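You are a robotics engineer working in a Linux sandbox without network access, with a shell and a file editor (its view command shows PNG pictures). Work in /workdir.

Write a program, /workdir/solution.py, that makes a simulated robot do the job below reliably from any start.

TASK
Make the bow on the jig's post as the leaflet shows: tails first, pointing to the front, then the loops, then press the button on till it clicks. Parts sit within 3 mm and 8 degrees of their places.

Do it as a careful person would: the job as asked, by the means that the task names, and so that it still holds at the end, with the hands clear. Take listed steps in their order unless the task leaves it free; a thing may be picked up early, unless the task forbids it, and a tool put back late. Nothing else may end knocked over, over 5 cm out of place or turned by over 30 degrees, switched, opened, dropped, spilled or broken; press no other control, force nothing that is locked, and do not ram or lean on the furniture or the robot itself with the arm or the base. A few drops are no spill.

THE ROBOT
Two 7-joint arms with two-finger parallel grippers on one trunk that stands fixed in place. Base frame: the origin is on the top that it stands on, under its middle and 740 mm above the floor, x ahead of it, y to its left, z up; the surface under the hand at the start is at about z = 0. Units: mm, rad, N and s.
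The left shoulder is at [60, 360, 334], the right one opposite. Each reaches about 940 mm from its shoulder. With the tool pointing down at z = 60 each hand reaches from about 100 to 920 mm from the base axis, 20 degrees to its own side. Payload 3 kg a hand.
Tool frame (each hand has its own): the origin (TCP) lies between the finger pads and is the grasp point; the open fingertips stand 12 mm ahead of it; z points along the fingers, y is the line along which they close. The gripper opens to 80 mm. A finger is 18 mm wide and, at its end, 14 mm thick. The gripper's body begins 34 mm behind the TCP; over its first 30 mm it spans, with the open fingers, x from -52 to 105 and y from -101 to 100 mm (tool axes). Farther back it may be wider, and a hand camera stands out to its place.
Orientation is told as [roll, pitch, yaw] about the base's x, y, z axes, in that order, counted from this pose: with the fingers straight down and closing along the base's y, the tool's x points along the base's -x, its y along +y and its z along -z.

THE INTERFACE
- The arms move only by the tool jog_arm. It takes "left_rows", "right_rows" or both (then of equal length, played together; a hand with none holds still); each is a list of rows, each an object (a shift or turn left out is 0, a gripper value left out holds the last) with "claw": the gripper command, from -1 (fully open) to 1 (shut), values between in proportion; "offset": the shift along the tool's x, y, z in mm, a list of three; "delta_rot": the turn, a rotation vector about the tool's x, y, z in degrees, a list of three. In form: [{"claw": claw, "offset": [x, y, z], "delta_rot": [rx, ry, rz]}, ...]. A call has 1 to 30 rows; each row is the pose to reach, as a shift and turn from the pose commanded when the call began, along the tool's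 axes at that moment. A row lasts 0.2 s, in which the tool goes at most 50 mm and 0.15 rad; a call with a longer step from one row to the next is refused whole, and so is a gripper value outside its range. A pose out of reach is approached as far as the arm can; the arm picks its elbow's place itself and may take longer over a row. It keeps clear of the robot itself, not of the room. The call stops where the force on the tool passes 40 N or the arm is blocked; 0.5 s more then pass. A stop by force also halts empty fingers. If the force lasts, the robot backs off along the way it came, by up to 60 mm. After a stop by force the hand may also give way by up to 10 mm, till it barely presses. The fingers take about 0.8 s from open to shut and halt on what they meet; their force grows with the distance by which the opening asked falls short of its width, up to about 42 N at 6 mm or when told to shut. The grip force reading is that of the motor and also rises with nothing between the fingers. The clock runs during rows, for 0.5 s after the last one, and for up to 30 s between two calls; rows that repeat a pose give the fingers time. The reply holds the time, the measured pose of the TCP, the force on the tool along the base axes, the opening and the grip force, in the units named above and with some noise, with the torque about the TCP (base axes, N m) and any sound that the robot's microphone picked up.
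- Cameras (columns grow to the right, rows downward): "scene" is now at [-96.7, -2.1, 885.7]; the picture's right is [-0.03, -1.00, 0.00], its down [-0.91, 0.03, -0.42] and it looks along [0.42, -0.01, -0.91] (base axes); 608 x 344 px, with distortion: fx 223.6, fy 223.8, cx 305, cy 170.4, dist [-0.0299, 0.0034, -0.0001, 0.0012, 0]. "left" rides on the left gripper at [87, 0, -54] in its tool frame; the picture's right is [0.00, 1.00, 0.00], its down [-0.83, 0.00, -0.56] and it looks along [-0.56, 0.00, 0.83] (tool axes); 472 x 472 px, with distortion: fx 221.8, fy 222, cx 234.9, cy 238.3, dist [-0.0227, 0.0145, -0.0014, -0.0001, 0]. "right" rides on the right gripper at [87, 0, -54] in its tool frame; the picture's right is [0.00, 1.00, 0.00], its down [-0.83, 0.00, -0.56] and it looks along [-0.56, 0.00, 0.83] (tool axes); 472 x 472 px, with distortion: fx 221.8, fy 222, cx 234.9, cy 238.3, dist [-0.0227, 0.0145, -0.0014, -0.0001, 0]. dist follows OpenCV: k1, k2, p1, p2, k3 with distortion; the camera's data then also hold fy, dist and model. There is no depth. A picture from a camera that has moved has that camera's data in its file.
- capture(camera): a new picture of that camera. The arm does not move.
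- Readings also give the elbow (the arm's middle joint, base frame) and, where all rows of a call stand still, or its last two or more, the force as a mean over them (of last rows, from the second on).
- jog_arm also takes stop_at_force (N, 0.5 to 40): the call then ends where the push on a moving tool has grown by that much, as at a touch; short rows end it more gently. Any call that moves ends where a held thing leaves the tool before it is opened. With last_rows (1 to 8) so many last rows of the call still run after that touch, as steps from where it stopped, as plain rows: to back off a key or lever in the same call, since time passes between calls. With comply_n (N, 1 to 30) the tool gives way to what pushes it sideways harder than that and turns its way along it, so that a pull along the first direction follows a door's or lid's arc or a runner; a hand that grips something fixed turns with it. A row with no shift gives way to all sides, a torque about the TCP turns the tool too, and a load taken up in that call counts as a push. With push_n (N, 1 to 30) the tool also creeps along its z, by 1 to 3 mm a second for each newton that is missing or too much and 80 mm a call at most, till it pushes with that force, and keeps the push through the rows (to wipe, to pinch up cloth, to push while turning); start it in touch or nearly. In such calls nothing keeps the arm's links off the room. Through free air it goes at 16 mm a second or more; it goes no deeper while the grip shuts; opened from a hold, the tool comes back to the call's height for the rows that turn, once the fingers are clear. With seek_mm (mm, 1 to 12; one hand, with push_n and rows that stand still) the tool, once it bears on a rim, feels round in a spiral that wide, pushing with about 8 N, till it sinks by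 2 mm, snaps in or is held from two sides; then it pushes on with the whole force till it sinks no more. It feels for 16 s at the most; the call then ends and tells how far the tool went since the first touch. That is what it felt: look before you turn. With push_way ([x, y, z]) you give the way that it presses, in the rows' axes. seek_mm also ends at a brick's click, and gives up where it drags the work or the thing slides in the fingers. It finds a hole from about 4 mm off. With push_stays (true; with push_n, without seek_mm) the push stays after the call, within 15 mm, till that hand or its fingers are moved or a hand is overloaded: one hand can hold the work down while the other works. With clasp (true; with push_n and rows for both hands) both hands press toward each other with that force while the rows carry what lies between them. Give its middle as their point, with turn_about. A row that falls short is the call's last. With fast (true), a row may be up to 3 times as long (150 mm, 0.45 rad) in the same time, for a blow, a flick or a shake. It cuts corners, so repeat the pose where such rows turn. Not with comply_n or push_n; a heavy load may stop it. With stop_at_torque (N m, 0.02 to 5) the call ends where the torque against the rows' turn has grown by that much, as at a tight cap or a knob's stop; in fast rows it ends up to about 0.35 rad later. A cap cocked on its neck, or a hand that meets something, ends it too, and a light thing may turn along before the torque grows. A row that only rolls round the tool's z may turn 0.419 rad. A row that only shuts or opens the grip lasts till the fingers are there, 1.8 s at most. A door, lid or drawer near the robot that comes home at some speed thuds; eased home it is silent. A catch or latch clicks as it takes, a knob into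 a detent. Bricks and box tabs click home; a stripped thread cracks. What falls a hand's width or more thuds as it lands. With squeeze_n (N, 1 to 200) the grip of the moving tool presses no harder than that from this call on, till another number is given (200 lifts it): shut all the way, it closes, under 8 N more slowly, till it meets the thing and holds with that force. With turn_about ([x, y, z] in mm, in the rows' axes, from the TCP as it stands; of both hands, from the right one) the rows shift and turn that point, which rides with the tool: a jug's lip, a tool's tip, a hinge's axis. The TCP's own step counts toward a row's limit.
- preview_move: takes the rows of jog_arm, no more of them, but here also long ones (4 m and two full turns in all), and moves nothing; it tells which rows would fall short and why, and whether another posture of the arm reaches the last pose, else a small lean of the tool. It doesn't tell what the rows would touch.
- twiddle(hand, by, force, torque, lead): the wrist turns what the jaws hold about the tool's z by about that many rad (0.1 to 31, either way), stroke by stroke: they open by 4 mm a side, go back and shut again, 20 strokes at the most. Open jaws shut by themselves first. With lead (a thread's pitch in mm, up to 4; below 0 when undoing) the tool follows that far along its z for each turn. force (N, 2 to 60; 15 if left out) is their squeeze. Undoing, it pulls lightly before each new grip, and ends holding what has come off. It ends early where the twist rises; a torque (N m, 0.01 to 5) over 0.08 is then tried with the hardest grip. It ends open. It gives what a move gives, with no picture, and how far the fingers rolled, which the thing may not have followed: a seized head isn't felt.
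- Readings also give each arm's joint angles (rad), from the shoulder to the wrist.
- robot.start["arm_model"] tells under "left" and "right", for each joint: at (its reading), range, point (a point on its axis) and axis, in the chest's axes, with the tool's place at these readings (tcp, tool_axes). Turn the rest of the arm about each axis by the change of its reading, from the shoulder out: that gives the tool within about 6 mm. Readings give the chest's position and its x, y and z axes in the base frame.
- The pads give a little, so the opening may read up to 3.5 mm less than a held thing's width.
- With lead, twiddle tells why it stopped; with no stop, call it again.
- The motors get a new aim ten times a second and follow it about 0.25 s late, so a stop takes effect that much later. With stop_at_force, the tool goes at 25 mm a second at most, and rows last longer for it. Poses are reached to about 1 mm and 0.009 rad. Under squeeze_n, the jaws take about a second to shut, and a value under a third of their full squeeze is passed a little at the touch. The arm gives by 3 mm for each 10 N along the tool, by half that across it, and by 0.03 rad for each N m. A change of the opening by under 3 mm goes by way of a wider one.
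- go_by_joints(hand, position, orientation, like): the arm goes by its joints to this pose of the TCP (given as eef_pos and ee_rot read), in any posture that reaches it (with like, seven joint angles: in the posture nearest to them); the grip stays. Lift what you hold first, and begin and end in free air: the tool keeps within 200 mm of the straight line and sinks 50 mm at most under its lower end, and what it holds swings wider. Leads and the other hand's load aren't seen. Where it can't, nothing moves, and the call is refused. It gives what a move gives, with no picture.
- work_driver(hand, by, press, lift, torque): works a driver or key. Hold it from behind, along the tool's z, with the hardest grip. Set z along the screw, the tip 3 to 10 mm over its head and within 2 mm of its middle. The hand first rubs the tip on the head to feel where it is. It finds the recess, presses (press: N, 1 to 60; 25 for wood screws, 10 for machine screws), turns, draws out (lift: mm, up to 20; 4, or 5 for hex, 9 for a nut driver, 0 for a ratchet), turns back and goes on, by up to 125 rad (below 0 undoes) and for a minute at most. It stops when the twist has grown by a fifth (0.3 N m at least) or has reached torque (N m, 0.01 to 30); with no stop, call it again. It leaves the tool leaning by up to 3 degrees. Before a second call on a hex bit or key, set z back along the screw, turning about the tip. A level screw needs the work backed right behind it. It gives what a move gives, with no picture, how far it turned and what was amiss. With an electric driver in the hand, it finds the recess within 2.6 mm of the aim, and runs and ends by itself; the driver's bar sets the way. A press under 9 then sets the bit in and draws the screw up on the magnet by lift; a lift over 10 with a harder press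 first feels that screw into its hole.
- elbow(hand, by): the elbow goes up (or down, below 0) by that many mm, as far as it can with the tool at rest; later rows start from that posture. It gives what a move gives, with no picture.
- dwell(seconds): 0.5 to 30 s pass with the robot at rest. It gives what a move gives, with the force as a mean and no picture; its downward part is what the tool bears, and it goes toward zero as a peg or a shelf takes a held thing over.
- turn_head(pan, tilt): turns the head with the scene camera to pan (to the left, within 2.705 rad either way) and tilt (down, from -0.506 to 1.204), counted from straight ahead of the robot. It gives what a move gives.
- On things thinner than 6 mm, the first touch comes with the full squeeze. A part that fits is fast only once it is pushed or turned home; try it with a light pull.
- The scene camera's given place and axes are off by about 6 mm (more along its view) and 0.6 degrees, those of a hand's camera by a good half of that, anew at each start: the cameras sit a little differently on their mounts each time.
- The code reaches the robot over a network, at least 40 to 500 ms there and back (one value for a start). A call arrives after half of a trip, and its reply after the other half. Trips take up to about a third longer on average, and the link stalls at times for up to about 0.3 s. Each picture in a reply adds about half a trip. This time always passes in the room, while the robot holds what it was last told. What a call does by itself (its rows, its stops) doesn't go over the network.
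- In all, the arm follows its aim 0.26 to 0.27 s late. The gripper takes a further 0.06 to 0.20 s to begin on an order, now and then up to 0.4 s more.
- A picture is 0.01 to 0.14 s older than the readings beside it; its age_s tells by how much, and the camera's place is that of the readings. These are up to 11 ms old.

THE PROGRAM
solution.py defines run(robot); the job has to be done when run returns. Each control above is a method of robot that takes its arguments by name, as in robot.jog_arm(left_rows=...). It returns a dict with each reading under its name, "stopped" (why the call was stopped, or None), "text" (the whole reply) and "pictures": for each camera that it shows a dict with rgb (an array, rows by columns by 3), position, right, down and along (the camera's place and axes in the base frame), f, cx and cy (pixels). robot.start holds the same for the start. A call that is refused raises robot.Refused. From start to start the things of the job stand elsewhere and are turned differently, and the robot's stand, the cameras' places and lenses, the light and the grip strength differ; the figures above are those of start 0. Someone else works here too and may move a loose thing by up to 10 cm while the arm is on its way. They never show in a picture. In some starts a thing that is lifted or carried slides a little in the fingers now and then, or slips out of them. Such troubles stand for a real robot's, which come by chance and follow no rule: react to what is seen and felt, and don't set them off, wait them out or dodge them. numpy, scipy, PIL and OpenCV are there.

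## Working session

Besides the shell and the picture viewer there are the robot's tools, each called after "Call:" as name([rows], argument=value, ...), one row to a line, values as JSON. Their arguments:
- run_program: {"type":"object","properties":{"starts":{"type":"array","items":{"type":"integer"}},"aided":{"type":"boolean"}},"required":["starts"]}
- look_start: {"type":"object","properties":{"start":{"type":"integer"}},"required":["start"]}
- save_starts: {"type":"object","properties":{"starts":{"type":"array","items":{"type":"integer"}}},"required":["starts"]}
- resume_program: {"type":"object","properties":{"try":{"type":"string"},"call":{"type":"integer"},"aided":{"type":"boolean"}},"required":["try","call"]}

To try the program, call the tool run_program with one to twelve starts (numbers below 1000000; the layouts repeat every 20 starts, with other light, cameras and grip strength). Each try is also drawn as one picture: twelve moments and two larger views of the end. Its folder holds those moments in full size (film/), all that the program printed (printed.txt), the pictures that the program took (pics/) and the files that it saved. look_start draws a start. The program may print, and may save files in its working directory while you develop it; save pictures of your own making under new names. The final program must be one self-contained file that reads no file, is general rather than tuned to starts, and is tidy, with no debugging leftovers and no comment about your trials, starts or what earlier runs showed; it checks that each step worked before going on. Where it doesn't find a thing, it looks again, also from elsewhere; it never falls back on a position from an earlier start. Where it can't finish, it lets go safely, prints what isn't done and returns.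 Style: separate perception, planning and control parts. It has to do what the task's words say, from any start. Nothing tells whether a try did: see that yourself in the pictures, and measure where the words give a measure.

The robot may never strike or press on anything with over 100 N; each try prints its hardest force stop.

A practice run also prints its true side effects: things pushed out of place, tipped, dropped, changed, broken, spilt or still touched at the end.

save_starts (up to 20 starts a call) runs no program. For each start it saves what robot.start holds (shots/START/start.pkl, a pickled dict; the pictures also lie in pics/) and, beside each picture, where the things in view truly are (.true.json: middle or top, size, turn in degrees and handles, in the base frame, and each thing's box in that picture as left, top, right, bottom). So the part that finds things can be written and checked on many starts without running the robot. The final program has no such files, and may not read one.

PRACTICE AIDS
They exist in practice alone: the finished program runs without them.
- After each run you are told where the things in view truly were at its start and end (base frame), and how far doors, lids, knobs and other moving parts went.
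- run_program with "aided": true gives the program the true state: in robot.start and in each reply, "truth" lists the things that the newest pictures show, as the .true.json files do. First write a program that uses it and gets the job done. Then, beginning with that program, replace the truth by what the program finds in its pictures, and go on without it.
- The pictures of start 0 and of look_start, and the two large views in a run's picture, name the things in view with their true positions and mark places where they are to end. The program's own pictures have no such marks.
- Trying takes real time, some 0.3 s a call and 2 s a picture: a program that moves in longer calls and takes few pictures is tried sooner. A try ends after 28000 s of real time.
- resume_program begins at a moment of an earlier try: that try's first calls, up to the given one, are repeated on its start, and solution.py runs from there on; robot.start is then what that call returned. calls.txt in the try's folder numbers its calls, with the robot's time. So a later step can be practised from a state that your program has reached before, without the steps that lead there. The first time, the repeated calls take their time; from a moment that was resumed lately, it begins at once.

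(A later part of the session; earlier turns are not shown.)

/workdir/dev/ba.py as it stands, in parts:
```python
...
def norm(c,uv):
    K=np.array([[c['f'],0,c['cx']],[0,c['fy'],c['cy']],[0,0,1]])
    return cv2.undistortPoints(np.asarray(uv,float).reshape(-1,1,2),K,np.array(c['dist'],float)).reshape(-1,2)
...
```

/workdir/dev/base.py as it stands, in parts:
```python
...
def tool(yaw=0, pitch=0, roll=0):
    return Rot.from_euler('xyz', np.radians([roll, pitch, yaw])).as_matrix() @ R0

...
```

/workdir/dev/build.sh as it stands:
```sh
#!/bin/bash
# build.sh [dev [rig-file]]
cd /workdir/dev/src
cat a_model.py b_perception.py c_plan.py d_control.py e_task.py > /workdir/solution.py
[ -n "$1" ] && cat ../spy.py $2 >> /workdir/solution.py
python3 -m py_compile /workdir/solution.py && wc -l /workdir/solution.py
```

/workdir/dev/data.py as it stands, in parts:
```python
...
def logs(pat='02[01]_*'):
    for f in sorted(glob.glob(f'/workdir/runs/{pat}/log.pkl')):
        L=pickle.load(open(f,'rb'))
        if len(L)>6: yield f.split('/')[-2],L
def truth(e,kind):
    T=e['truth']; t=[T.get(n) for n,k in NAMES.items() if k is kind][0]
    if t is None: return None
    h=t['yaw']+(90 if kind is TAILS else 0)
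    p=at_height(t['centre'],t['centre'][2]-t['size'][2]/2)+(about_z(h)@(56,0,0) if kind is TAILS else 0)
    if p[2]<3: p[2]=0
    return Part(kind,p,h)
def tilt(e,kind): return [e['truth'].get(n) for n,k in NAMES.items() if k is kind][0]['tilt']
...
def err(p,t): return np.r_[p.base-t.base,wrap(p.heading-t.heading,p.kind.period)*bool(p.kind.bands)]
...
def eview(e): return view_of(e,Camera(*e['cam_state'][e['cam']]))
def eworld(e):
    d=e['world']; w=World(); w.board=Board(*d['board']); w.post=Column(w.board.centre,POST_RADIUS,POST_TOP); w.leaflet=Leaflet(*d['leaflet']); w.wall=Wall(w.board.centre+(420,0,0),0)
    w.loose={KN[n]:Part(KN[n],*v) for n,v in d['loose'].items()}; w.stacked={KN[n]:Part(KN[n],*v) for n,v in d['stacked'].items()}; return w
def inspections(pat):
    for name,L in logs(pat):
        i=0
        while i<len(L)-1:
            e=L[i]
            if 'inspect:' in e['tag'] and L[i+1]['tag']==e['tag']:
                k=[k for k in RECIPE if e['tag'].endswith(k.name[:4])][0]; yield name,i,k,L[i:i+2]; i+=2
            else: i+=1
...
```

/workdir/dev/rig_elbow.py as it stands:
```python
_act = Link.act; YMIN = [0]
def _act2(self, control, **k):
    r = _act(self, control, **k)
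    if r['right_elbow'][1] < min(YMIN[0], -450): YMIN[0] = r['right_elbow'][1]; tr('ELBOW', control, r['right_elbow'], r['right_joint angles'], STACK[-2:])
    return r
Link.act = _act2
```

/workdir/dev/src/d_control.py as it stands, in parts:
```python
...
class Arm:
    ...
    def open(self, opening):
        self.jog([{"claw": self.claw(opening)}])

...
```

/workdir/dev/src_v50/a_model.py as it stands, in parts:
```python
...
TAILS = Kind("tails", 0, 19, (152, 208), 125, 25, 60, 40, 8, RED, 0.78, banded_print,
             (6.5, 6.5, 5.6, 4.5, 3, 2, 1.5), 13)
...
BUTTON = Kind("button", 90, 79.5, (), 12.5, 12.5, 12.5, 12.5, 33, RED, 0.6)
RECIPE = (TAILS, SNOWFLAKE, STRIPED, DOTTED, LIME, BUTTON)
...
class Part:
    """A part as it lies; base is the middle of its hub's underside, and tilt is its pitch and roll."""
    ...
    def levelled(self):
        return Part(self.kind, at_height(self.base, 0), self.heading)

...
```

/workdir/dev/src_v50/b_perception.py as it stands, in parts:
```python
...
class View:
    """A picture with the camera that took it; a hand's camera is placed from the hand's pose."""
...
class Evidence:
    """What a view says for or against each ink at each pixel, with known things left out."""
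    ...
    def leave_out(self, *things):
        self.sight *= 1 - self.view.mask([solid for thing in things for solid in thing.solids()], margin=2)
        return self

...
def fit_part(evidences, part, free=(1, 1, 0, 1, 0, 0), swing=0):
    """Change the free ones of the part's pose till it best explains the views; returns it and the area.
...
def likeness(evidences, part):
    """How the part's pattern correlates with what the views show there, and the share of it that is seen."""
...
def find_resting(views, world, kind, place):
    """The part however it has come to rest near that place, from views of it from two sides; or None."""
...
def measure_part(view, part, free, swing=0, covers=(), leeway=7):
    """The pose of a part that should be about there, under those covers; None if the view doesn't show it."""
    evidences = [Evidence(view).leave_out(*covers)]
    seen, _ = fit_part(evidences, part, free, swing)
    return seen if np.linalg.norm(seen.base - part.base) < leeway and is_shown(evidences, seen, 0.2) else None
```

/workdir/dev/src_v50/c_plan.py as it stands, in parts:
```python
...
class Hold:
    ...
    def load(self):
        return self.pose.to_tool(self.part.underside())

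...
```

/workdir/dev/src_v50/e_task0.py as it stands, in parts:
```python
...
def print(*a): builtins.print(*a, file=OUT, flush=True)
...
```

View /workdir/runs/050_start200/film.png

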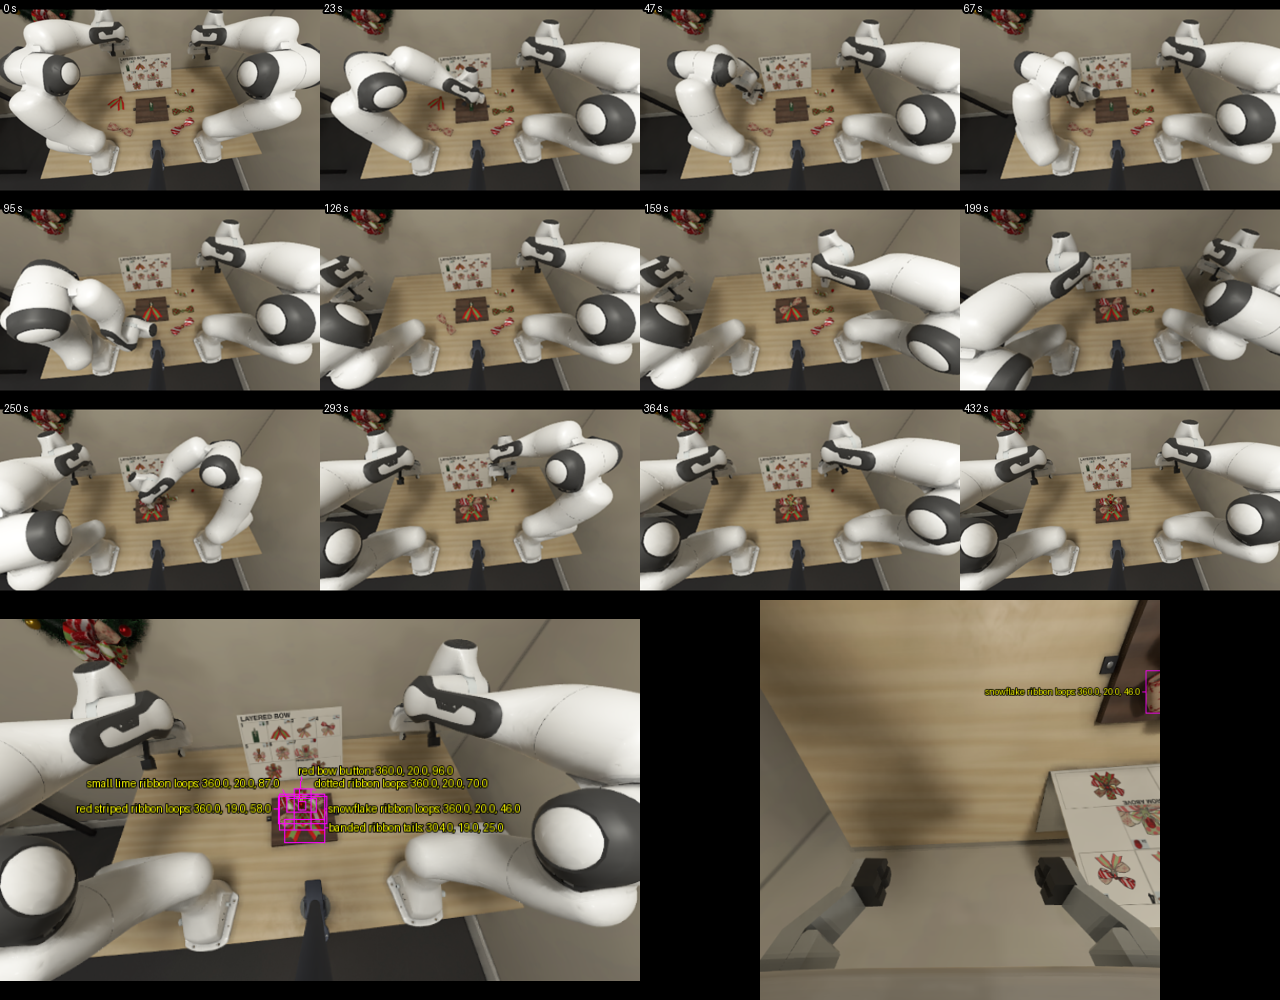

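Call:
run_program(starts=[210,211,212,213,214,215,216,217,218,219], aided=false)

```text
start 210: the program ran to its end; ended at 330 s after 253 calls; force stops 0; side effects: none; picture: runs/051_start210/film.png
truly, at the start (base frame, mm): banded ribbon tails middle [461.0, 483.0, 6.0], turned -101.0 degrees; snowflake ribbon loops middle [212.0, 430.0, 15.0], turned -63.0 degrees; red striped ribbon loops middle [212.0, -182.0, 15.0], turned -95.0 degrees; dotted ribbon loops middle [306.0, -195.0, 15.0], turned -82.0 degrees; small lime ribbon loops middle [470.0, -163.0, 20.0], turned -104.0 degrees; red bow button middle [390.0, -276.0, 17.0], turned -68.0 degrees; bow leaflet middle [642.0, 108.0, 133.0], turned -92.0 degrees; green bow back middle [360.0, 120.0, 51.0], turned -90.0 degrees
truly, at the end (base frame, mm): banded ribbon tails middle [305.0, 119.0, 25.0], turned -89.0 degrees; snowflake ribbon loops middle [360.0, 119.0, 46.0], turned -60.0 degrees; red striped ribbon loops middle [360.0, 120.0, 58.0], turned -120.0 degrees; dotted ribbon loops middle [360.0, 119.0, 70.0], turned 0.0 degrees; small lime ribbon loops middle [360.0, 119.0, 87.0], turned -90.0 degrees; red bow button middle [360.0, 120.0, 96.0], turned -53.0 degrees
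The bow is made.

start 211: the program ran to its end; ended at 397 s after 255 calls; force stops 0; side effects: none; picture: runs/051_start211/film.png
truly, at the start (base frame, mm): banded ribbon tails middle [454.0, 638.0, 6.0], turned -37.0 degrees; snowflake ribbon loops middle [194.0, 572.0, 15.0], turned -106.0 degrees; red striped ribbon loops middle [211.0, 51.0, 15.0], turned -107.0 degrees; dotted ribbon loops middle [338.0, -10.0, 15.0], turned -112.0 degrees; small lime ribbon loops middle [438.0, 99.0, 20.0], turned -91.0 degrees; red bow button middle [443.0, 1.0, 17.0], turned 0.0 degrees; bow leaflet middle [625.0, 287.0, 133.0], turned -97.0 degrees; green bow back middle [360.0, 320.0, 51.0], turned -90.0 degrees
truly, at the end (base frame, mm): banded ribbon tails middle [304.0, 321.0, 25.0], turned -91.0 degrees; snowflake ribbon loops middle [359.0, 321.0, 46.0], turned 120.0 degrees; red striped ribbon loops middle [359.0, 320.0, 58.0], turned 59.0 degrees; dotted ribbon loops middle [359.0, 320.0, 70.0], turned -1.0 degrees; small lime ribbon loops middle [359.0, 320.0, 87.0], turned -90.0 degrees; red bow button middle [360.0, 320.0, 96.0], turned -28.0 degrees
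The bow is made.

start 212: the program ran to its end; ended at 410 s after 262 calls; force stops 0; side effects: none; picture: runs/051_start212/film.png
truly, at the start (base frame, mm): banded ribbon tails middle [433.0, 280.0, 6.0], turned -82.0 degrees; snowflake ribbon loops middle [219.0, 340.0, 15.0], turned -100.0 degrees; red striped ribbon loops middle [213.0, -260.0, 15.0], turned -81.0 degrees; dotted ribbon loops middle [327.0, -291.0, 15.0], turned -86.0 degrees; small lime ribbon loops middle [457.0, -230.0, 20.0], turned -97.0 degrees; red bow button middle [529.0, -329.0, 17.0], turned -67.0 degrees; bow leaflet middle [640.0, 38.0, 133.0], turned -87.0 degrees; green bow back middle [360.0, 20.0, 51.0], turned -90.0 degrees
truly, at the end (base frame, mm): banded ribbon tails middle [304.0, 20.0, 25.0], turned -90.0 degrees; snowflake ribbon loops middle [359.0, 20.0, 46.0], turned -61.0 degrees; red striped ribbon loops middle [360.0, 20.0, 58.0], turned -119.0 degrees; dotted ribbon loops middle [360.0, 21.0, 70.0], turned 179.0 degrees; small lime ribbon loops middle [359.0, 21.0, 87.0], turned -91.0 degrees; red bow button middle [360.0, 20.0, 96.0], turned -64.0 degrees
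The bow is made.

start 213: the program ran to its end; ended at 383 s after 290 calls; force stops 0; side effects: none; picture: runs/051_start213/film.png
truly, at the start (base frame, mm): banded ribbon tails middle [437.0, 629.0, 6.0], turned -103.0 degrees; red striped ribbon loops middle [195.0, 42.0, 15.0], turned -67.0 degrees; dotted ribbon loops middle [335.0, 33.0, 15.0], turned -90.0 degrees; small lime ribbon loops middle [469.0, 73.0, 20.0], turned -79.0 degrees; red bow button middle [445.0, -92.0, 17.0], turned 139.0 degrees; bow leaflet middle [652.0, 357.0, 133.0], turned -94.0 degrees; green bow back middle [360.0, 320.0, 51.0], turned -90.0 degrees
truly, at the end (base frame, mm): banded ribbon tails middle [305.0, 320.0, 25.0], turned -90.0 degrees; snowflake ribbon loops middle [361.0, 320.0, 46.0], turned 119.0 degrees; red striped ribbon loops middle [361.0, 320.0, 58.0], turned 63.0 degrees; dotted ribbon loops middle [361.0, 319.0, 70.0], turned 0.0 degrees; small lime ribbon loops middle [361.0, 320.0, 87.0], turned -91.0 degrees; red bow button middle [360.0, 320.0, 96.0], turned 115.0 degrees
The bow is made.

start 214: the program ran to its end; ended at 226 s after 180 calls; force stops 0; side effects: none; picture: runs/051_start214/film.png
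truly, at the start (base frame, mm): banded ribbon tails middle [551.0, 268.0, 6.0], turned 136.0 degrees; snowflake ribbon loops middle [348.0, 205.0, 15.0], turned -107.0 degrees; red striped ribbon loops middle [267.0, -375.0, 15.0], turned -99.0 degrees; dotted ribbon loops middle [372.0, -384.0, 15.0], turned -94.0 degrees; small lime ribbon loops middle [472.0, -317.0, 20.0], turned -137.0 degrees; red bow button middle [513.0, -426.0, 17.0], turned 85.0 degrees; bow leaflet middle [648.0, -78.0, 133.0], turned -93.0 degrees; green bow back middle [360.0, -80.0, 51.0], turned -90.0 degrees
truly, at the end (base frame, mm): banded ribbon tails middle [305.0, -80.0, 25.0], turned -90.0 degrees; snowflake ribbon loops middle [360.0, -80.0, 46.0], turned -60.0 degrees; red striped ribbon loops middle [360.0, -80.0, 58.0], turned -120.0 degrees; dotted ribbon loops middle [360.0, -80.0, 70.0], turned 0.0 degrees; small lime ribbon loops middle [360.0, -79.0, 87.0], turned -91.0 degrees; red bow button middle [360.0, -80.0, 96.0], turned 99.0 degrees
The bow is made.

start 215: the program ran to its end; ended at 346 s after 229 calls; force stops 0; side effects: none; picture: runs/051_start215/film.png
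truly, at the start (base frame, mm): banded ribbon tails middle [443.0, 284.0, 6.0], turned 167.0 degrees; snowflake ribbon loops middle [247.0, 270.0, 15.0], turned -55.0 degrees; red striped ribbon loops middle [228.0, -430.0, 15.0], turned -89.0 degrees; dotted ribbon loops middle [316.0, -358.0, 15.0], turned -89.0 degrees; small lime ribbon loops middle [389.0, -335.0, 20.0], turned -77.0 degrees; red bow button middle [551.0, -420.0, 17.0], turned 73.0 degrees; bow leaflet middle [558.0, -48.0, 133.0], turned -94.0 degrees; green bow back middle [310.0, -80.0, 51.0], turned -90.0 degrees
truly, at the end (base frame, mm): banded ribbon tails middle [256.0, -80.0, 25.0], turned -90.0 degrees; snowflake ribbon loops middle [311.0, -80.0, 46.0], turned -60.0 degrees; red striped ribbon loops middle [310.0, -79.0, 58.0], turned 59.0 degrees; dotted ribbon loops middle [310.0, -80.0, 70.0], turned 179.0 degrees; small lime ribbon loops middle [311.0, -79.0, 87.0], turned 89.0 degrees; red bow button middle [310.0, -80.0, 96.0], turned 73.0 degrees
The bow is made.

start 216: the program ran to its end; ended at 660 s after 522 calls; force stops 0; side effects: none; picture: runs/051_start216/film.png
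truly, at the start (base frame, mm): banded ribbon tails middle [501.0, 53.0, 6.0], turned -177.0 degrees; snowflake ribbon loops middle [181.0, -79.0, 15.0], turned 69.0 degrees; dotted ribbon loops middle [327.0, -557.0, 15.0], turned -106.0 degrees; small lime ribbon loops middle [438.0, -517.0, 20.0], turned -78.0 degrees; red bow button middle [509.0, -652.0, 17.0], turned -21.0 degrees; bow leaflet middle [602.0, -328.0, 133.0], turned -91.0 degrees; green bow back middle [360.0, -280.0, 51.0], turned -90.0 degrees
truly, at the end (base frame, mm): banded ribbon tails middle [482.0, 30.0, 6.0], turned -107.0 degrees; snowflake ribbon loops middle [181.0, -79.0, 15.0], turned 69.0 degrees; red striped ribbon loops middle [205.0, -599.0, 15.0], turned -101.0 degrees; dotted ribbon loops middle [327.0, -557.0, 15.0], turned -106.0 degrees; small lime ribbon loops middle [438.0, -517.0, 20.0], turned -78.0 degrees; red bow button middle [509.0, -652.0, 17.0], turned -21.0 degrees
Stopped: the tails didn't go on the post.
Not done: the tails: not on the post; the snowflake loops: not on the post; the striped loops: not on the post; the dotted loops: not on the post; the lime loops: not on the post; the button: not on the post.

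start 217: the program ran to its end; ended at 267 s after 197 calls; force stops 0; side effects: none; picture: runs/051_start217/film.png
truly, at the start (base frame, mm): banded ribbon tails middle [425.0, 305.0, 6.0], turned -86.0 degrees; snowflake ribbon loops middle [196.0, 218.0, 15.0], turned -103.0 degrees; red striped ribbon loops middle [193.0, -186.0, 15.0], turned -81.0 degrees; dotted ribbon loops middle [319.0, -273.0, 15.0], turned -98.0 degrees; small lime ribbon loops middle [448.0, -236.0, 20.0], turned -88.0 degrees; red bow button middle [410.0, -396.0, 17.0], turned 83.0 degrees; bow leaflet middle [637.0, 17.0, 133.0], turned -86.0 degrees; green bow back middle [360.0, 20.0, 51.0], turned -90.0 degrees
truly, at the end (base frame, mm): banded ribbon tails middle [305.0, 20.0, 25.0], turned -90.0 degrees; snowflake ribbon loops middle [359.0, 20.0, 46.0], turned -60.0 degrees; red striped ribbon loops middle [360.0, 20.0, 58.0], turned -120.0 degrees; dotted ribbon loops middle [360.0, 20.0, 70.0], turned 180.0 degrees; small lime ribbon loops middle [359.0, 20.0, 87.0], turned -90.0 degrees; red bow button middle [360.0, 20.0, 96.0], turned 113.0 degrees
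The bow is made.

start 218: the program ran to its end; ended at 318 s after 209 calls; force stops 0; side effects: none; picture: runs/051_start218/film.png
truly, at the start (base frame, mm): banded ribbon tails middle [457.0, 572.0, 6.0], turned -96.0 degrees; snowflake ribbon loops middle [183.0, 553.0, 15.0], turned -120.0 degrees; red striped ribbon loops middle [194.0, 65.0, 15.0], turned -97.0 degrees; dotted ribbon loops middle [311.0, 51.0, 15.0], turned -104.0 degrees; small lime ribbon loops middle [448.0, 85.0, 20.0], turned -95.0 degrees; red bow button middle [574.0, -39.0, 17.0], turned -122.0 degrees; green bow back middle [360.0, 320.0, 51.0], turned -90.0 degrees; bow leaflet middle [633.0, 245.0, 133.0], turned -86.0 degrees
truly, at the end (base frame, mm): banded ribbon tails middle [305.0, 321.0, 25.0], turned -90.0 degrees; snowflake ribbon loops middle [360.0, 320.0, 46.0], turned 120.0 degrees; red striped ribbon loops middle [361.0, 320.0, 58.0], turned 60.0 degrees; dotted ribbon loops middle [360.0, 321.0, 70.0], turned 0.0 degrees; small lime ribbon loops middle [360.0, 320.0, 87.0], turned -90.0 degrees; red bow button middle [360.0, 320.0, 96.0], turned -122.0 degrees
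The bow is made.

start 219: the program ran to its end; ended at 338 s after 226 calls; force stops 0; side effects: none; picture: runs/051_start219/film.png
truly, at the start (base frame, mm): banded ribbon tails middle [549.0, 411.0, 6.0], turned -139.0 degrees; snowflake ribbon loops middle [263.0, 423.0, 15.0], turned -127.0 degrees; red striped ribbon loops middle [163.0, -133.0, 15.0], turned -91.0 degrees; dotted ribbon loops middle [300.0, -212.0, 15.0], turned -124.0 degrees; small lime ribbon loops middle [458.0, -162.0, 20.0], turned -98.0 degrees; red bow button middle [416.0, -272.0, 17.0], turned -79.0 degrees; bow leaflet middle [621.0, -6.0, 133.0], turned -97.0 degrees; green bow back middle [360.0, 120.0, 51.0], turned -90.0 degrees
truly, at the end (base frame, mm): banded ribbon tails middle [305.0, 121.0, 25.0], turned -91.0 degrees; snowflake ribbon loops middle [360.0, 120.0, 46.0], turned 119.0 degrees; red striped ribbon loops middle [360.0, 120.0, 58.0], turned -120.0 degrees; dotted ribbon loops middle [360.0, 120.0, 70.0], turned 179.0 degrees; small lime ribbon loops middle [360.0, 121.0, 87.0], turned -90.0 degrees; red bow button middle [360.0, 120.0, 96.0], turned -64.0 degrees; bow leaflet middle [621.0, -6.0, 133.0], turned -97.0 degrees
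The bow is made.
```

View /workdir/runs/051_start216/film.png

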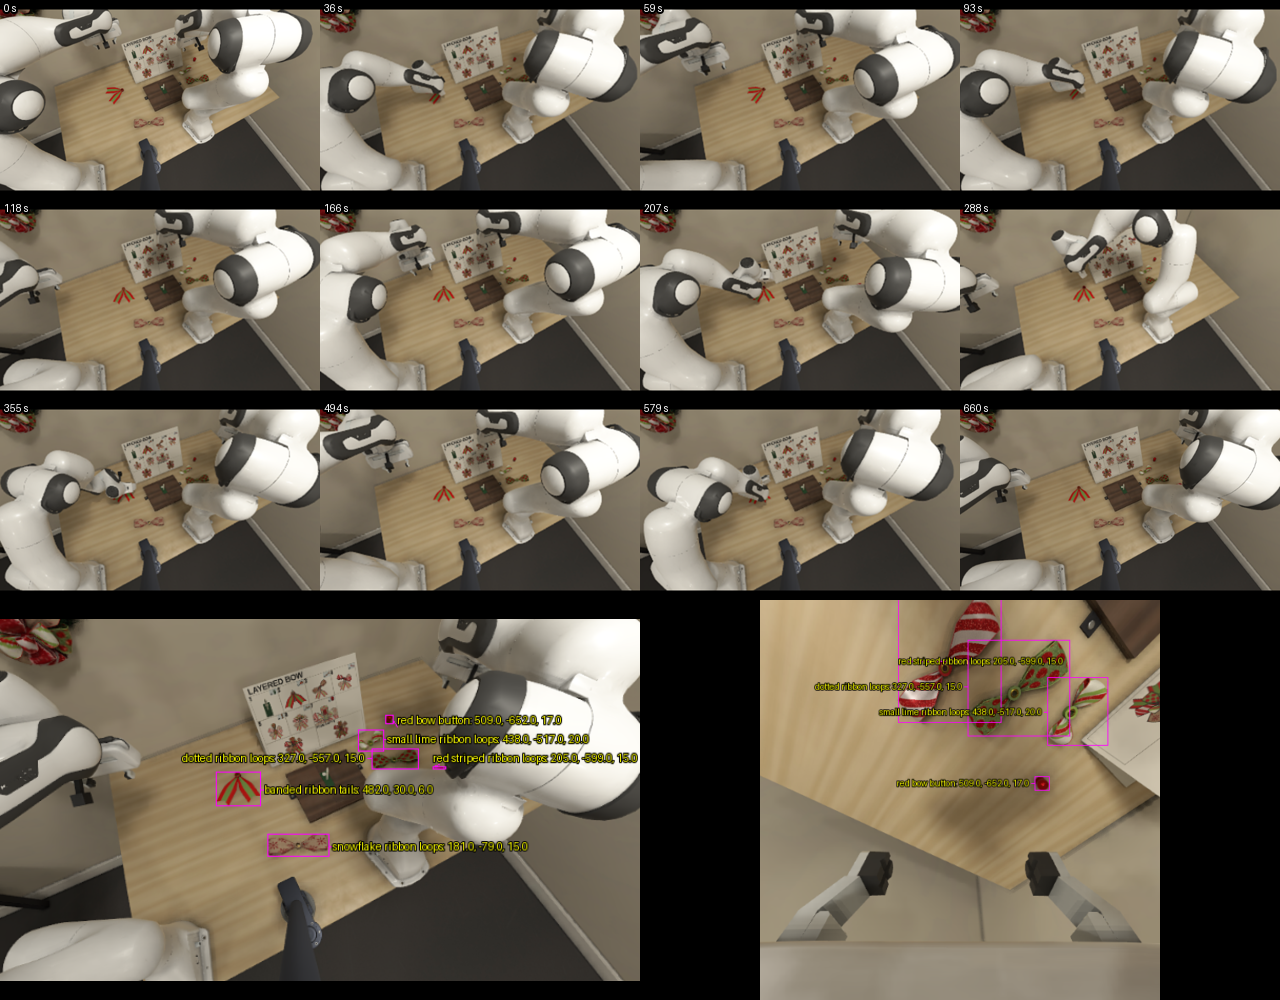

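```bash
cd /workdir; ls runs/051_start216/pics | wc -l; ls runs/051_start216/pics | head -30; awk '{printf "%s ", substr($4,1,1)}' runs/051_start216/calls.txt; dev/build.sh dev /workdir/dev/rig_elbow.py
```

```text
76
000_left.json
000_left.png
000_right.json
000_right.png
000_scene.json
000_scene.png
008_left.json
008_left.png
009_right.json
009_right.png
023_right.json
023_right.png
026_right.json
026_right.png
037_left.json
037_left.png
044_left.json
044_left.png
062_left.json
062_left.png
073_right.json
073_right.png
095_left.json
095_left.png
115_left.json
115_left.png
126_right.json
126_right.png
147_left.json
147_left.png
j j p j p j c c p j e p j p j p j p j c p j c p j p j p j p j c p j j j j c j p j j j j p j p j p j p j c p j p j p j p j c e p j p j p j e p j p j j j j j j c j p j j j j j p j p j p j p j c e p j p j p j p j c e p j p j p j e p j j p j j j j j c j j j j p j p j p j p j j c e p j p j p j p j c p j p j p j p j j p j j j j j j j j p j p j p j p j j c p j p j e p j e p j c p j p j p j e p j j p j j j j j j j p j p j p j p j c p j p j p j p j c p j p j p j p j j p j j j j j j j j e p j p j p j p j c p j p j p j p j c p j p j e p j p j e p j p j j p j j j j j j j j p j p j p j p j j c p j p j p j p j c p j p j p j p j j p j j j j j j j j p j p j p j p j j c e p j e p j e p j e p j e p j c p j e p j p j e p j p j e p j j p j j j j j j j j p j p j p j p j j c e p j e p j e p j e p j c p j p j p j p j p j j j j j j j j p j p j p j p j c p j p j p j p j c p j p j p j e p j p j p j j j j j j c j p j j j j j p j c p j c p j j j j j j c j j j j p j p j p j p j c p j p j p j p j c e p j p j p j p j p j j j j j j c j p j j j j j p j p j p j 2271 /workdir/solution.py
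```

Call:
run_program(starts=[216], aided=true)

```text
start 216: the program ran to its end; ended at 339 s after 259 calls; force stops 0; side effects: none; picture: runs/052_start216/film.png
truly, at the start (base frame, mm): banded ribbon tails middle [501.0, 53.0, 6.0], turned -177.0 degrees; snowflake ribbon loops middle [181.0, -79.0, 15.0], turned 69.0 degrees; dotted ribbon loops middle [327.0, -557.0, 15.0], turned -106.0 degrees; small lime ribbon loops middle [438.0, -517.0, 20.0], turned -78.0 degrees; red bow button middle [509.0, -652.0, 17.0], turned -21.0 degrees; bow leaflet middle [602.0, -328.0, 133.0], turned -91.0 degrees; green bow back middle [360.0, -280.0, 51.0], turned -90.0 degrees
truly, at the end (base frame, mm): banded ribbon tails middle [304.0, -280.0, 25.0], turned -90.0 degrees; snowflake ribbon loops middle [359.0, -281.0, 46.0], turned -60.0 degrees; red striped ribbon loops middle [359.0, -281.0, 58.0], turned 60.0 degrees; dotted ribbon loops middle [360.0, -280.0, 70.0], turned 0.0 degrees; small lime ribbon loops middle [360.0, -280.0, 87.0], turned 90.0 degrees; red bow button middle [360.0, -280.0, 96.0], turned -6.0 degrees
The bow is made.
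true turns [0, 0, 0, 0, 0] calls 259
```

```bash
cd /workdir; head -70 runs/052_start216/trace.txt | cut -c1-220; cat > /tmp/m.py <<'EOF'
import glob,cv2,numpy as np,json
fs=sorted(glob.glob('/workdir/runs/051_start216/pics/*.png'))[5:29]
ims=[]
for f in fs:
    im=cv2.resize(cv2.imread(f),(300,300)); j=json.load(open(f[:-4]+'.json'))
    cv2.putText(im,f.split('/')[-1][:-4]+' '+str(np.round(j['position']).astype(int)),(3,14),0,0.42,(0,255,255),1); ims.append(im)
cv2.imwrite('/tmp/a.png',np.vstack([np.hstack(ims[i:i+6]) for i in range(0,24,6)]))
EOF
python3 /tmp/m.py
```

```text
 > survey() call 0
   = find_board() -> Board[ 362. -290.    0.] -4.0 
   pic 3 left call 7
   pic 4 right call 8
   = find_mount() -> [ 84.4   3.8 -49.3] 
   = find_mount() -> [ 89.3   0.3 -59.5] 
   = fit_board(Board[ 362. -290.    0.] -4.0 24) -> Board[ 359.1 -281.5    0. ] -0.2 
   = find_leaflet(Board[ 359.1 -281.5    0. ] -0.2) -> Leaflet[ 506.6 -326.5    0. ] -0.2 
   = find_wall(Board[ 359.1 -281.5    0. ] -0.2 Leaflet[ 506.6 -326.5    0. ] -0.2) -> Wall[ 782.9 -283.3    0. ] 
   = find_parts([tail snow stri dott lime butt]) -> {tail[503.   -6.3   0. ] h272 ERR[-0.9 -3.3  0.  -0.6] tilt0, snow[180.  -82.1   0. ] h69 ERR[-1.  -3.1  0.  -0.4] tilt0, stri[ 205.5 -597.9    0. ] h79 ERR[ 0.5  1.1  
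   > search([tail snow stri dott lime butt]) call 8
   > measure_post() call 8
     elbow left [0.456, -0.105, 0.061, 2.14, 0.112, 1.337, 0.391]
     pic 5 right call 20
     pic 6 right call 23
     = fit_board(Board[ 359.1 -281.5    0. ] -0.2 6) -> Board[ 359.5 -280.1    0. ] 0.0 
     = fit_post(Board[ 359.5 -280.1    0. ] 0.0) -> [ 359.7 -280.6    0. ] 
 > add(tail) call 23
   > approach(tail[503.   -6.3   0. ] h272) call 23
     > hover(Plan(left 0/-12 w22 SHIFT tail[503.   -6.3   0. ] h362 c37)) call 23
     < hover -> True 
     > recheck(left tail[503.   -6.3   0. ] h272) call 31
       pic 7 left call 32
       = find_parts([tail]) -> {tail[503.7  -4.2   0. ] h272 ERR[-0.3 -1.3  0.  -0.7] tilt0} 
     < recheck -> tail[503.7  -4.2   0. ] h272 ERR[-0.3 -1.3  0.  -0.7] tilt0 
   < approach -> Plan(left 0/-12 w22 SHIFT tail[503.   -6.3   0. ] h362 c37) 
   > lower_to(left Pose[504.  -4.  16. -88. -12.   0.]) call 33
     = feel_down(left Pose[504.  -4.  16. -88. -12.   0.] 4) -> 1.9 
   < lower_to -> True 
   > take(left Plan(left 0/-12 w22 SHIFT tail[503.   -6.3   0. ] h362 c37)) call 38
     pic 8 left call 40
     = measure_part(tail[503.3  -4.3   0. ] h272) -> tail[504.   -5.2   0. ] h272 ERR[ 0.  -2.2  0.  -0.7] tilt0 
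   < take -> True 
   > carry(left Plan(left 0/-12 w22 SHIFT tail[503.   -6.3   0. ] h362 c37)) call 40
   < carry -> True 
   > put_down(left tail[503.   -6.3   0. ] h362) call 43
     = feel_down(left Pose[501.  -6.  18.   3. -12.  -0.] 4 3) -> 1.1 
   < put_down -> True 
   > approach(tail[503.   -6.3   0. ] h3) call 47
     > hover(Plan(left 20/40 w22 post tail[ 359.6 -280.4   19. ] h0 c31)) call 47
     < hover -> True 
     > recheck(left tail[503.   -6.3   0. ] h3) call 49
       pic 9 left call 50
       = find_parts([tail]) -> {tail[500.4  -6.7   0. ] h3 ERR[-0.6 -0.7  0.  -0.2] tilt0} 
     < recheck -> tail[500.4  -6.7   0. ] h3 ERR[-0.6 -0.7  0.  -0.2] tilt0 
   < approach -> Plan(left 20/40 w22 post tail[ 359.6 -280.4   19. ] h0 c31) 
   > lower_to(left Pose[503.  -6.  17.  23.  40.   0.]) call 51
     = feel_down(left Pose[503.  -6.  17.  23.  40.   0.] 4) -> 0.4 
   < lower_to -> True 
   > take(left Plan(left 20/40 w22 post tail[ 359.6 -280.4   19. ] h0 c31)) call 56
     pic 10 left call 58
     = measure_part(tail[500.7  -7.5  -0. ] h3) -> tail[500.2  -7.7  -0. ] h3 ERR[-0.8 -0.6 -0.  -0.2] tilt0 
   < take -> True 
   > carry(left Plan(left 20/40 w22 post tail[ 359.6 -280.4   19. ] h0 c31)) call 58
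   < carry -> True 
   > seat(left Plan(left 20/40 w22 post tail[ 359.6 -280.4   19. ] h0 c31)) call 61
     > review_hold(left) call 61
       pic 11 left call 62
       = measure_part(tail[ 357.7 -280.7  102.2] h-0) -> tail[ 357.1 -280.9  102.2] h-1 ERR[-1.9 -0.9  4.2 -0.5] tilt5 
     > thread(left Pose[ 363. -279.   37.   21.   40.   -0.] Plan(left 20/40 w22 post tail[ 359.6 -280.4   19. ] h0 c31)) call 65
       = feel_down(left Pose[ 363. -279.   37.   21.   40.   -0.] 6 3) -> 0.9 
     < thread -> True 
     > on_post(tail left) call 70
       pic 12 left call 71
       = measure_part(tail[ 359.6 -280.4   19. ] h0 180.0) -> tail[ 359.6 -280.4   19. ] h2 ERR[-0.4  0.6  0.   1.3] tilt1 
     < on_post -> tail[ 359.6 -280.4   19. ] h2 ERR[-0.4  0.6  0.   1.3] tilt1 
   < seat -> True 
   > align(tail) call 71
     elbow left [0.644, -0.567, -0.396, 2.569, -0.229, 1.119, 0.199]
     > lower_to(right Pose[ 363. -280.   36.    2.   40.    0.]) call 80
```

View /tmp/a.png

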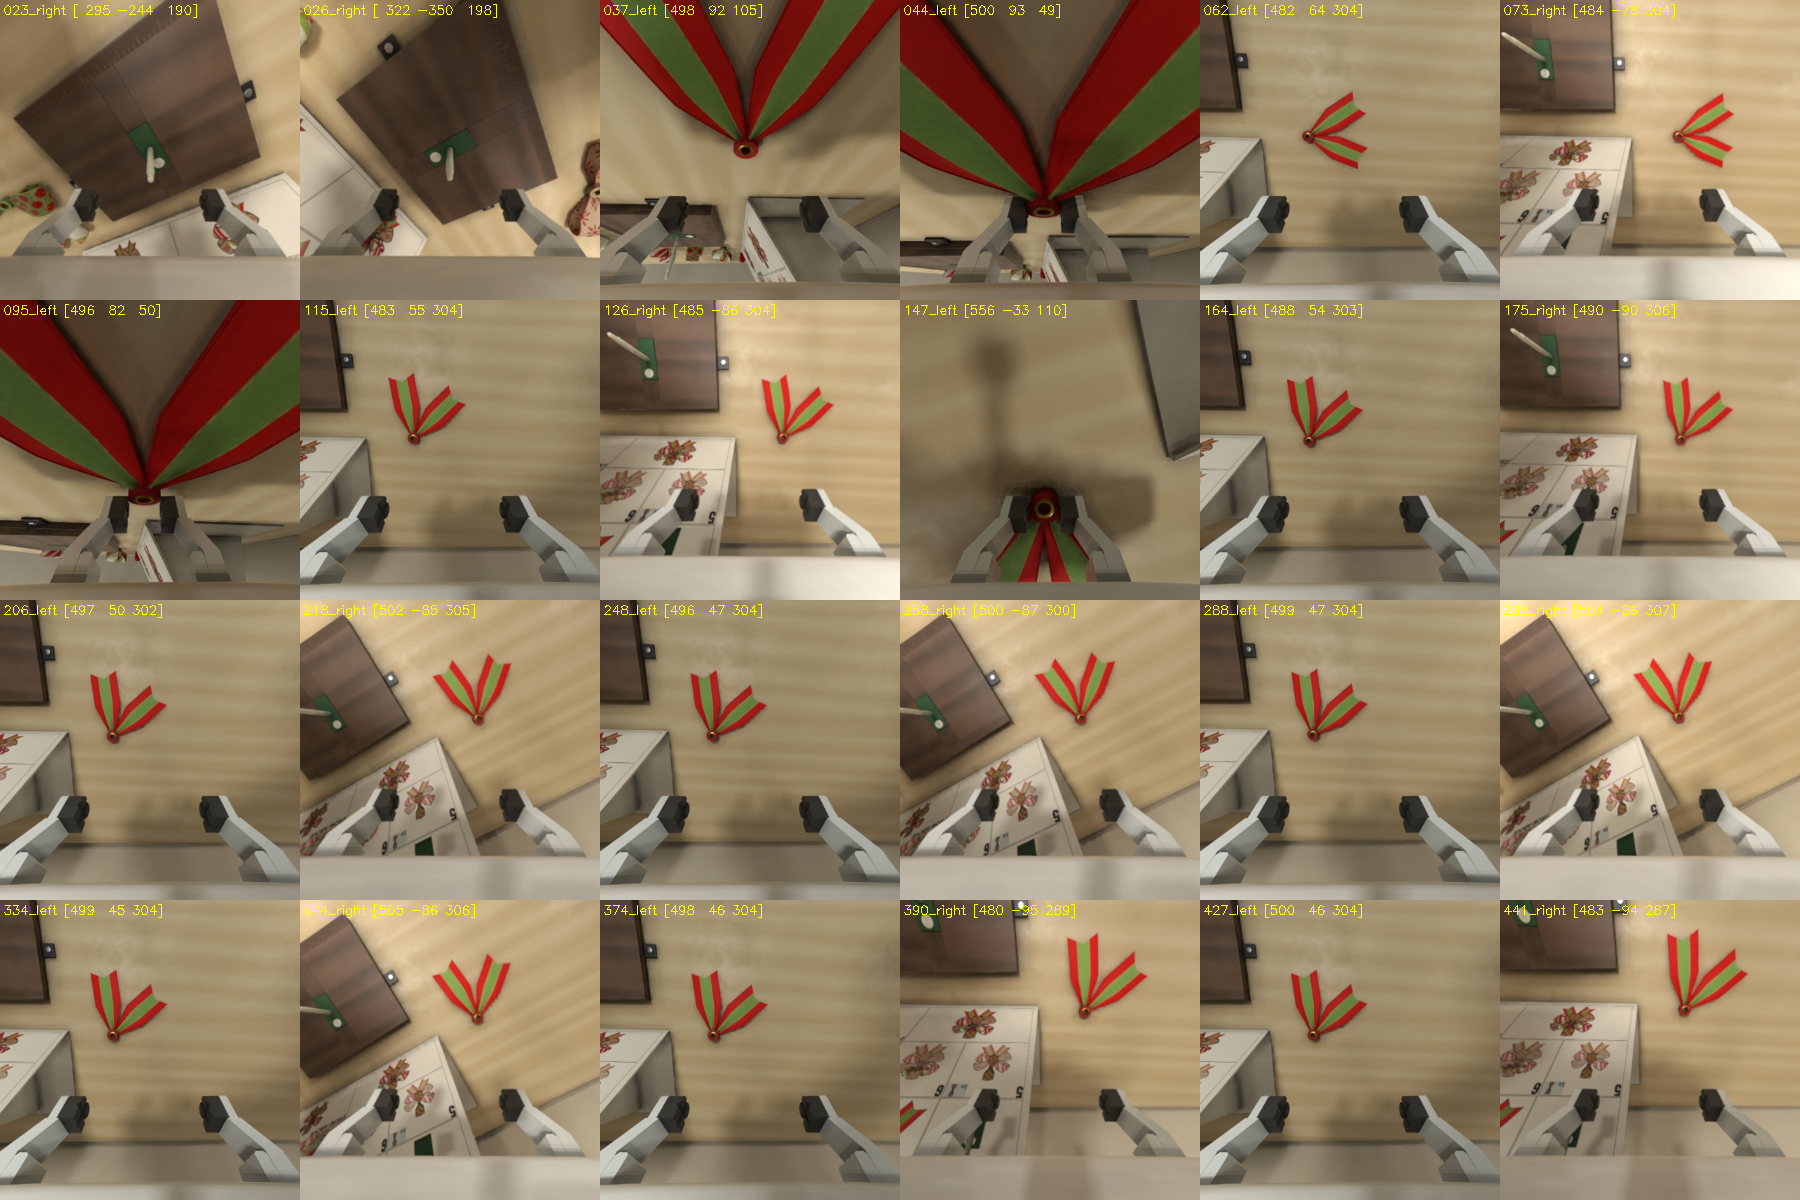

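```bash
cd /workdir; cat runs/051_start216/pics/062_left.json | head -c 900; echo; cat > /tmp/r216.py <<'EOF'
exec(open('/workdir/dev/data.py').read())
from PIL import Image
name,L=next(logs('052_start216'))
REL={}
for e in L[3:]:
    c=e['cam']
    if c in REL or c=='scene': continue
    v=eview(L[9] if False else e) if e['cam_state'][c][1] is not None else None
    if v is None: continue
    REL[c]=(v.tool.T@(v.given_position-v.tcp), v.tool.T@v.axes, v.camera)
def pv(f,opening=80):
    j=json.load(open(f+'.json')); c=f.split('_')[-1]; j['rgb']=np.array(Image.open(f+'.png').convert('RGB')); j.setdefault('f',j.get('fx'))
    axes=Rotation.from_matrix(np.column_stack([j[n] for n in('right','down','along')])).as_matrix(); tool=axes@REL[c][1].T; tcp=np.array(j['position'])-tool@REL[c][0]
    return View(j,REL[c][2],tcp,tool,opening)
w=eworld(L[7]); w.loose.pop(TAILS)
D='/workdir/runs/051_start216/pics/'
if __name__=='__main__':
  for a,b in (('062_left','073_right'),('115_left','126_right'),('164_left','175_right'),('206_left','218_right'),('374_left','390_right')):
    vs=[pv(D+a),pv(D+b)]; t=time.time()
    p=find_resting(vs,w,TAILS,np.array([500.,-10,0])); ev=[Evidence(v,w.board).leave_out(w.leaflet) for v in vs]
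    print(a,p.base,round(p.heading),np.array(p.tilt),'like',likeness(ev,p),'area',fit_part(ev,p,(1,1,1,1,1,1))[1],'t%.0f'%(time.time()-t))
    q,area=fit_part(ev,p.levelled()); print('   flat',q.base,round(q.heading),likeness(ev,q),area, [ (fit_part([x],p.levelled())[0].base, likeness([x],fit_part([x],p.levelled())[0])[0]) for x in ev])
EOF
timeout 500 python3 /tmp/r216.py
```

```text
{"position": [481.9, 64.4, 304.0], "right": [-0.0025, 1.0, -0.0005], "down": [0.9838, 0.0026, 0.1789], "along": [0.1789, -0.0001, -0.9838], "f": 221.8, "cx": 234.9, "cy": 238.3, "fy": 222.0, "dist": [-0.0227, 0.0145, -0.0014, -0.0001, 0], "model": "radial", "age_s": 0.033}
062_left [503.12 -17.02   0.  ] 275 [0. 0.] like (np.float64(0.9522393756558545), 1.0) area 10785.249801864624 t2
   flat [503.12 -17.02   0.  ] 275 (np.float64(0.9522393756558545), 1.0) 10758.21152961731 [(array([503.12, -17.5 ,   0.  ]), np.float64(0.963807929491174)), (array([502.98, -16.4 ,   0.  ]), np.float64(0.9526683194360949))]
115_left [507.8 -16.1   0. ] 342 [0. 0.] like (np.float64(0.9452748481448238), 1.0) area 10768.456902694703 t2
   flat [507.8 -16.1   0. ] 342 (np.float64(0.9452748481448238), 1.0) 10712.788496932984 [(array([508.1 , -16.57,   0.  ]), np.float64(0.9578520328452201)), (array([507.65, -15.63,   0.  ]), np.float64(0.9527777725281737))]
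164_left [517.03 -22.5    4.15] 339 [-2.63 -0.82] like (np.float64(0.9533906565721296), 1.0) area 10763.744725284578 t2
   flat [517.03 -22.5    0.  ] 339 (np.float64(0.9425951216097982), 1.0) 10693.627566661835 [(array([517.33, -23.12,   0.  ]), np.float64(0.9576383780388321)), (array([516.7 , -21.88,   0.  ]), np.float64(0.9545691871892562))]
206_left [518.12 -22.98   7.08] 339 [-3.23  0.27] like (np.float64(0.9510412030026313), 1.0) area 10711.775884838105 t2
   flat [518.12 -23.12   0.  ] 339 (np.float64(0.9144608027006957), 1.0) 10449.874325637818 [(array([517.83, -24.22,   0.  ]), np.float64(0.9564889413938276)), (array([518.27, -22.05,   0.  ]), np.float64(0.9547373841925704))]
374_left [518.9  -25.17   0.  ] 339 [0. 0.] like (np.float64(0.9440698085903627), 1.0) area 10821.580289325713 t2
   flat [518.9  -25.17   0.  ] 339 (np.float64(0.9440698085903627), 1.0) 10744.946362724306 [(array([519.2, -25.8,   0. ]), np.float64(0.9573880278507814)), (array([518.58, -24.55,   0.  ]), np.float64(0.9599093954713062))]
```

```bash
cd /workdir; cat > /tmp/z1.py <<'EOF'
exec(open('/workdir/dev/data.py').read())
n=0
for pat in ('04[1-9]*','03[5-9]*'):
  for name,i,k,es in inspections(pat):
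    if k is BUTTON or truth(es[0],k) is None: continue
    n+=1
    if n%2!=int(sys.argv[1]): continue
    try: w=eworld(es[0])
    except Exception: continue
    w.loose.pop(k,None); T=truth(es[0],k); vs=[eview(e) for e in es]; tl=tilt(es[0],k)
    ev=[Evidence(v,w.board).leave_out(w.leaflet) for v in vs]
    if tl>2 or T.base[2]>1: print(name,i,k.name[:4],'not flat',T.base[2],tl); continue
    p,_=fit_part(ev,T,(1,1,1,1,1,1))
    print(name,i,k.name[:4],es[0]['cam'][0]+es[1]['cam'][0],'z %.1f'%p.base[2],np.array(p.tilt),flush=True)
EOF
cat > /tmp/z2.py <<'EOF'
exec(open('/workdir/dev/data.py').read())
rng=np.random.default_rng(0); R={}
for name,L in logs('041*'):
    for i,e in enumerate(L):
        k=next((k for k in RECIPE[:5] if 'recheck:'+k.name[:4] in e['tag']),None)
        if k is None or truth(e,k) is None: continue
        T=truth(e,k); w=eworld(e)
        if np.linalg.norm(T.base-w.loose[k].base)>8: continue
        v=eview(e); g=Part(k,T.base+(*rng.normal(0,1.5,2),6),T.heading+rng.normal(),tuple(rng.normal(0,3,2)))
        p=measure_part(v,g,(1,1,1,1,1,1),leeway=14)
        R.setdefault(k.name,[]).append(np.r_[err(p,T),p.tilt] if p else np.full(6,np.nan))
for k,r in R.items():
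    r=np.array(r); print(k,len(r),'none',np.isnan(r[:,0]).sum(),'mean',np.nanmean(r,0),'sd',np.nanstd(r,0),'max',np.nanmax(abs(r),0))
EOF
(timeout 500 python3 /tmp/z1.py 0 > /tmp/o0 2>&1;  timeout 200 python3 /tmp/z2.py > /tmp/o2 2>&1) & timeout 500 python3 /tmp/z1.py 1 > /tmp/o1 2>&1; wait; cat /tmp/o0 /tmp/o1 | sort -k4 | cut -c1-100; cat /tmp/o2
```

```text
041_start163 12 tail ll z -0.7 [-1.85  1.  ]
036_start117 15 tail ll z -1.5 [0.72 1.  ]
037_start143 19 snow ll z -1.5 [1.07 0.12]
049_start141 27 dott ll z -1.8 [1.12 0.62]
037_start145 13 snow ll z -2.1 [-0.47  1.83]
037_start149 9 tail ll z -2.2 [ 2.6  -3.62]
036_start117 11 tail ll z -3.5 [0.55 0.52]
037_start149 11 tail ll z 1.6 [-0.12 -2.17]
048_start141 9 tail ll z 1.8 [-2.45 -1.43]
037_start140 9 tail ll z 2.1 [-1.22  1.68]
049_start141 9 tail ll z 2.4 [-2.45 -1.1 ]
037_start140 13 tail ll z 4.8 [-1.55  0.27]
037_start143 16 snow not flat 0.0 11
044_start156 11 tail not flat 6.0 8
044_start156 13 tail not flat 6.0 8
036_start119 27 lime rr z -1.0 [-0.2  -0.62]
036_start117 35 lime rr z -1.4 [-0.03 -1.05]
tails 19 none 1 mean [-0.73  0.33  2.32 -0.12 -3.7   0.09] sd [0.93 0.98 4.65 0.34 2.74 0.89] max [ 2.14  2.51 12.12  0.8  10.33  2.77]
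snowflake loops 17 none 6 mean [-0.42  0.14 -0.49 -0.27 -0.5  -0.  ] sd [0.48 0.53 0.71 0.37 1.5  0.99] max [1.25 1.19 1.45 0.98 4.36 1.94]
striped loops 13 none 0 mean [-0.21  1.27 -4.46  1.13  0.62 -0.59] sd [0.7  1.05 0.67 0.41 0.73 0.77] max [2.   2.75 5.77 1.66 1.56 1.82]
dotted loops 12 none 0 mean [ 0.09  0.24 -1.18  0.01 -0.69 -0.46] sd [0.52 0.46 0.25 0.27 0.22 0.59] max [1.15 0.83 1.57 0.52 0.99 1.4 ]
lime loops 13 none 0 mean [ 0.26  1.33 -4.08  1.62  0.    0.37] sd [0.71 1.9  1.11 0.34 1.15 1.46] max [1.6  6.59 5.43 1.97 2.52 2.48]
```

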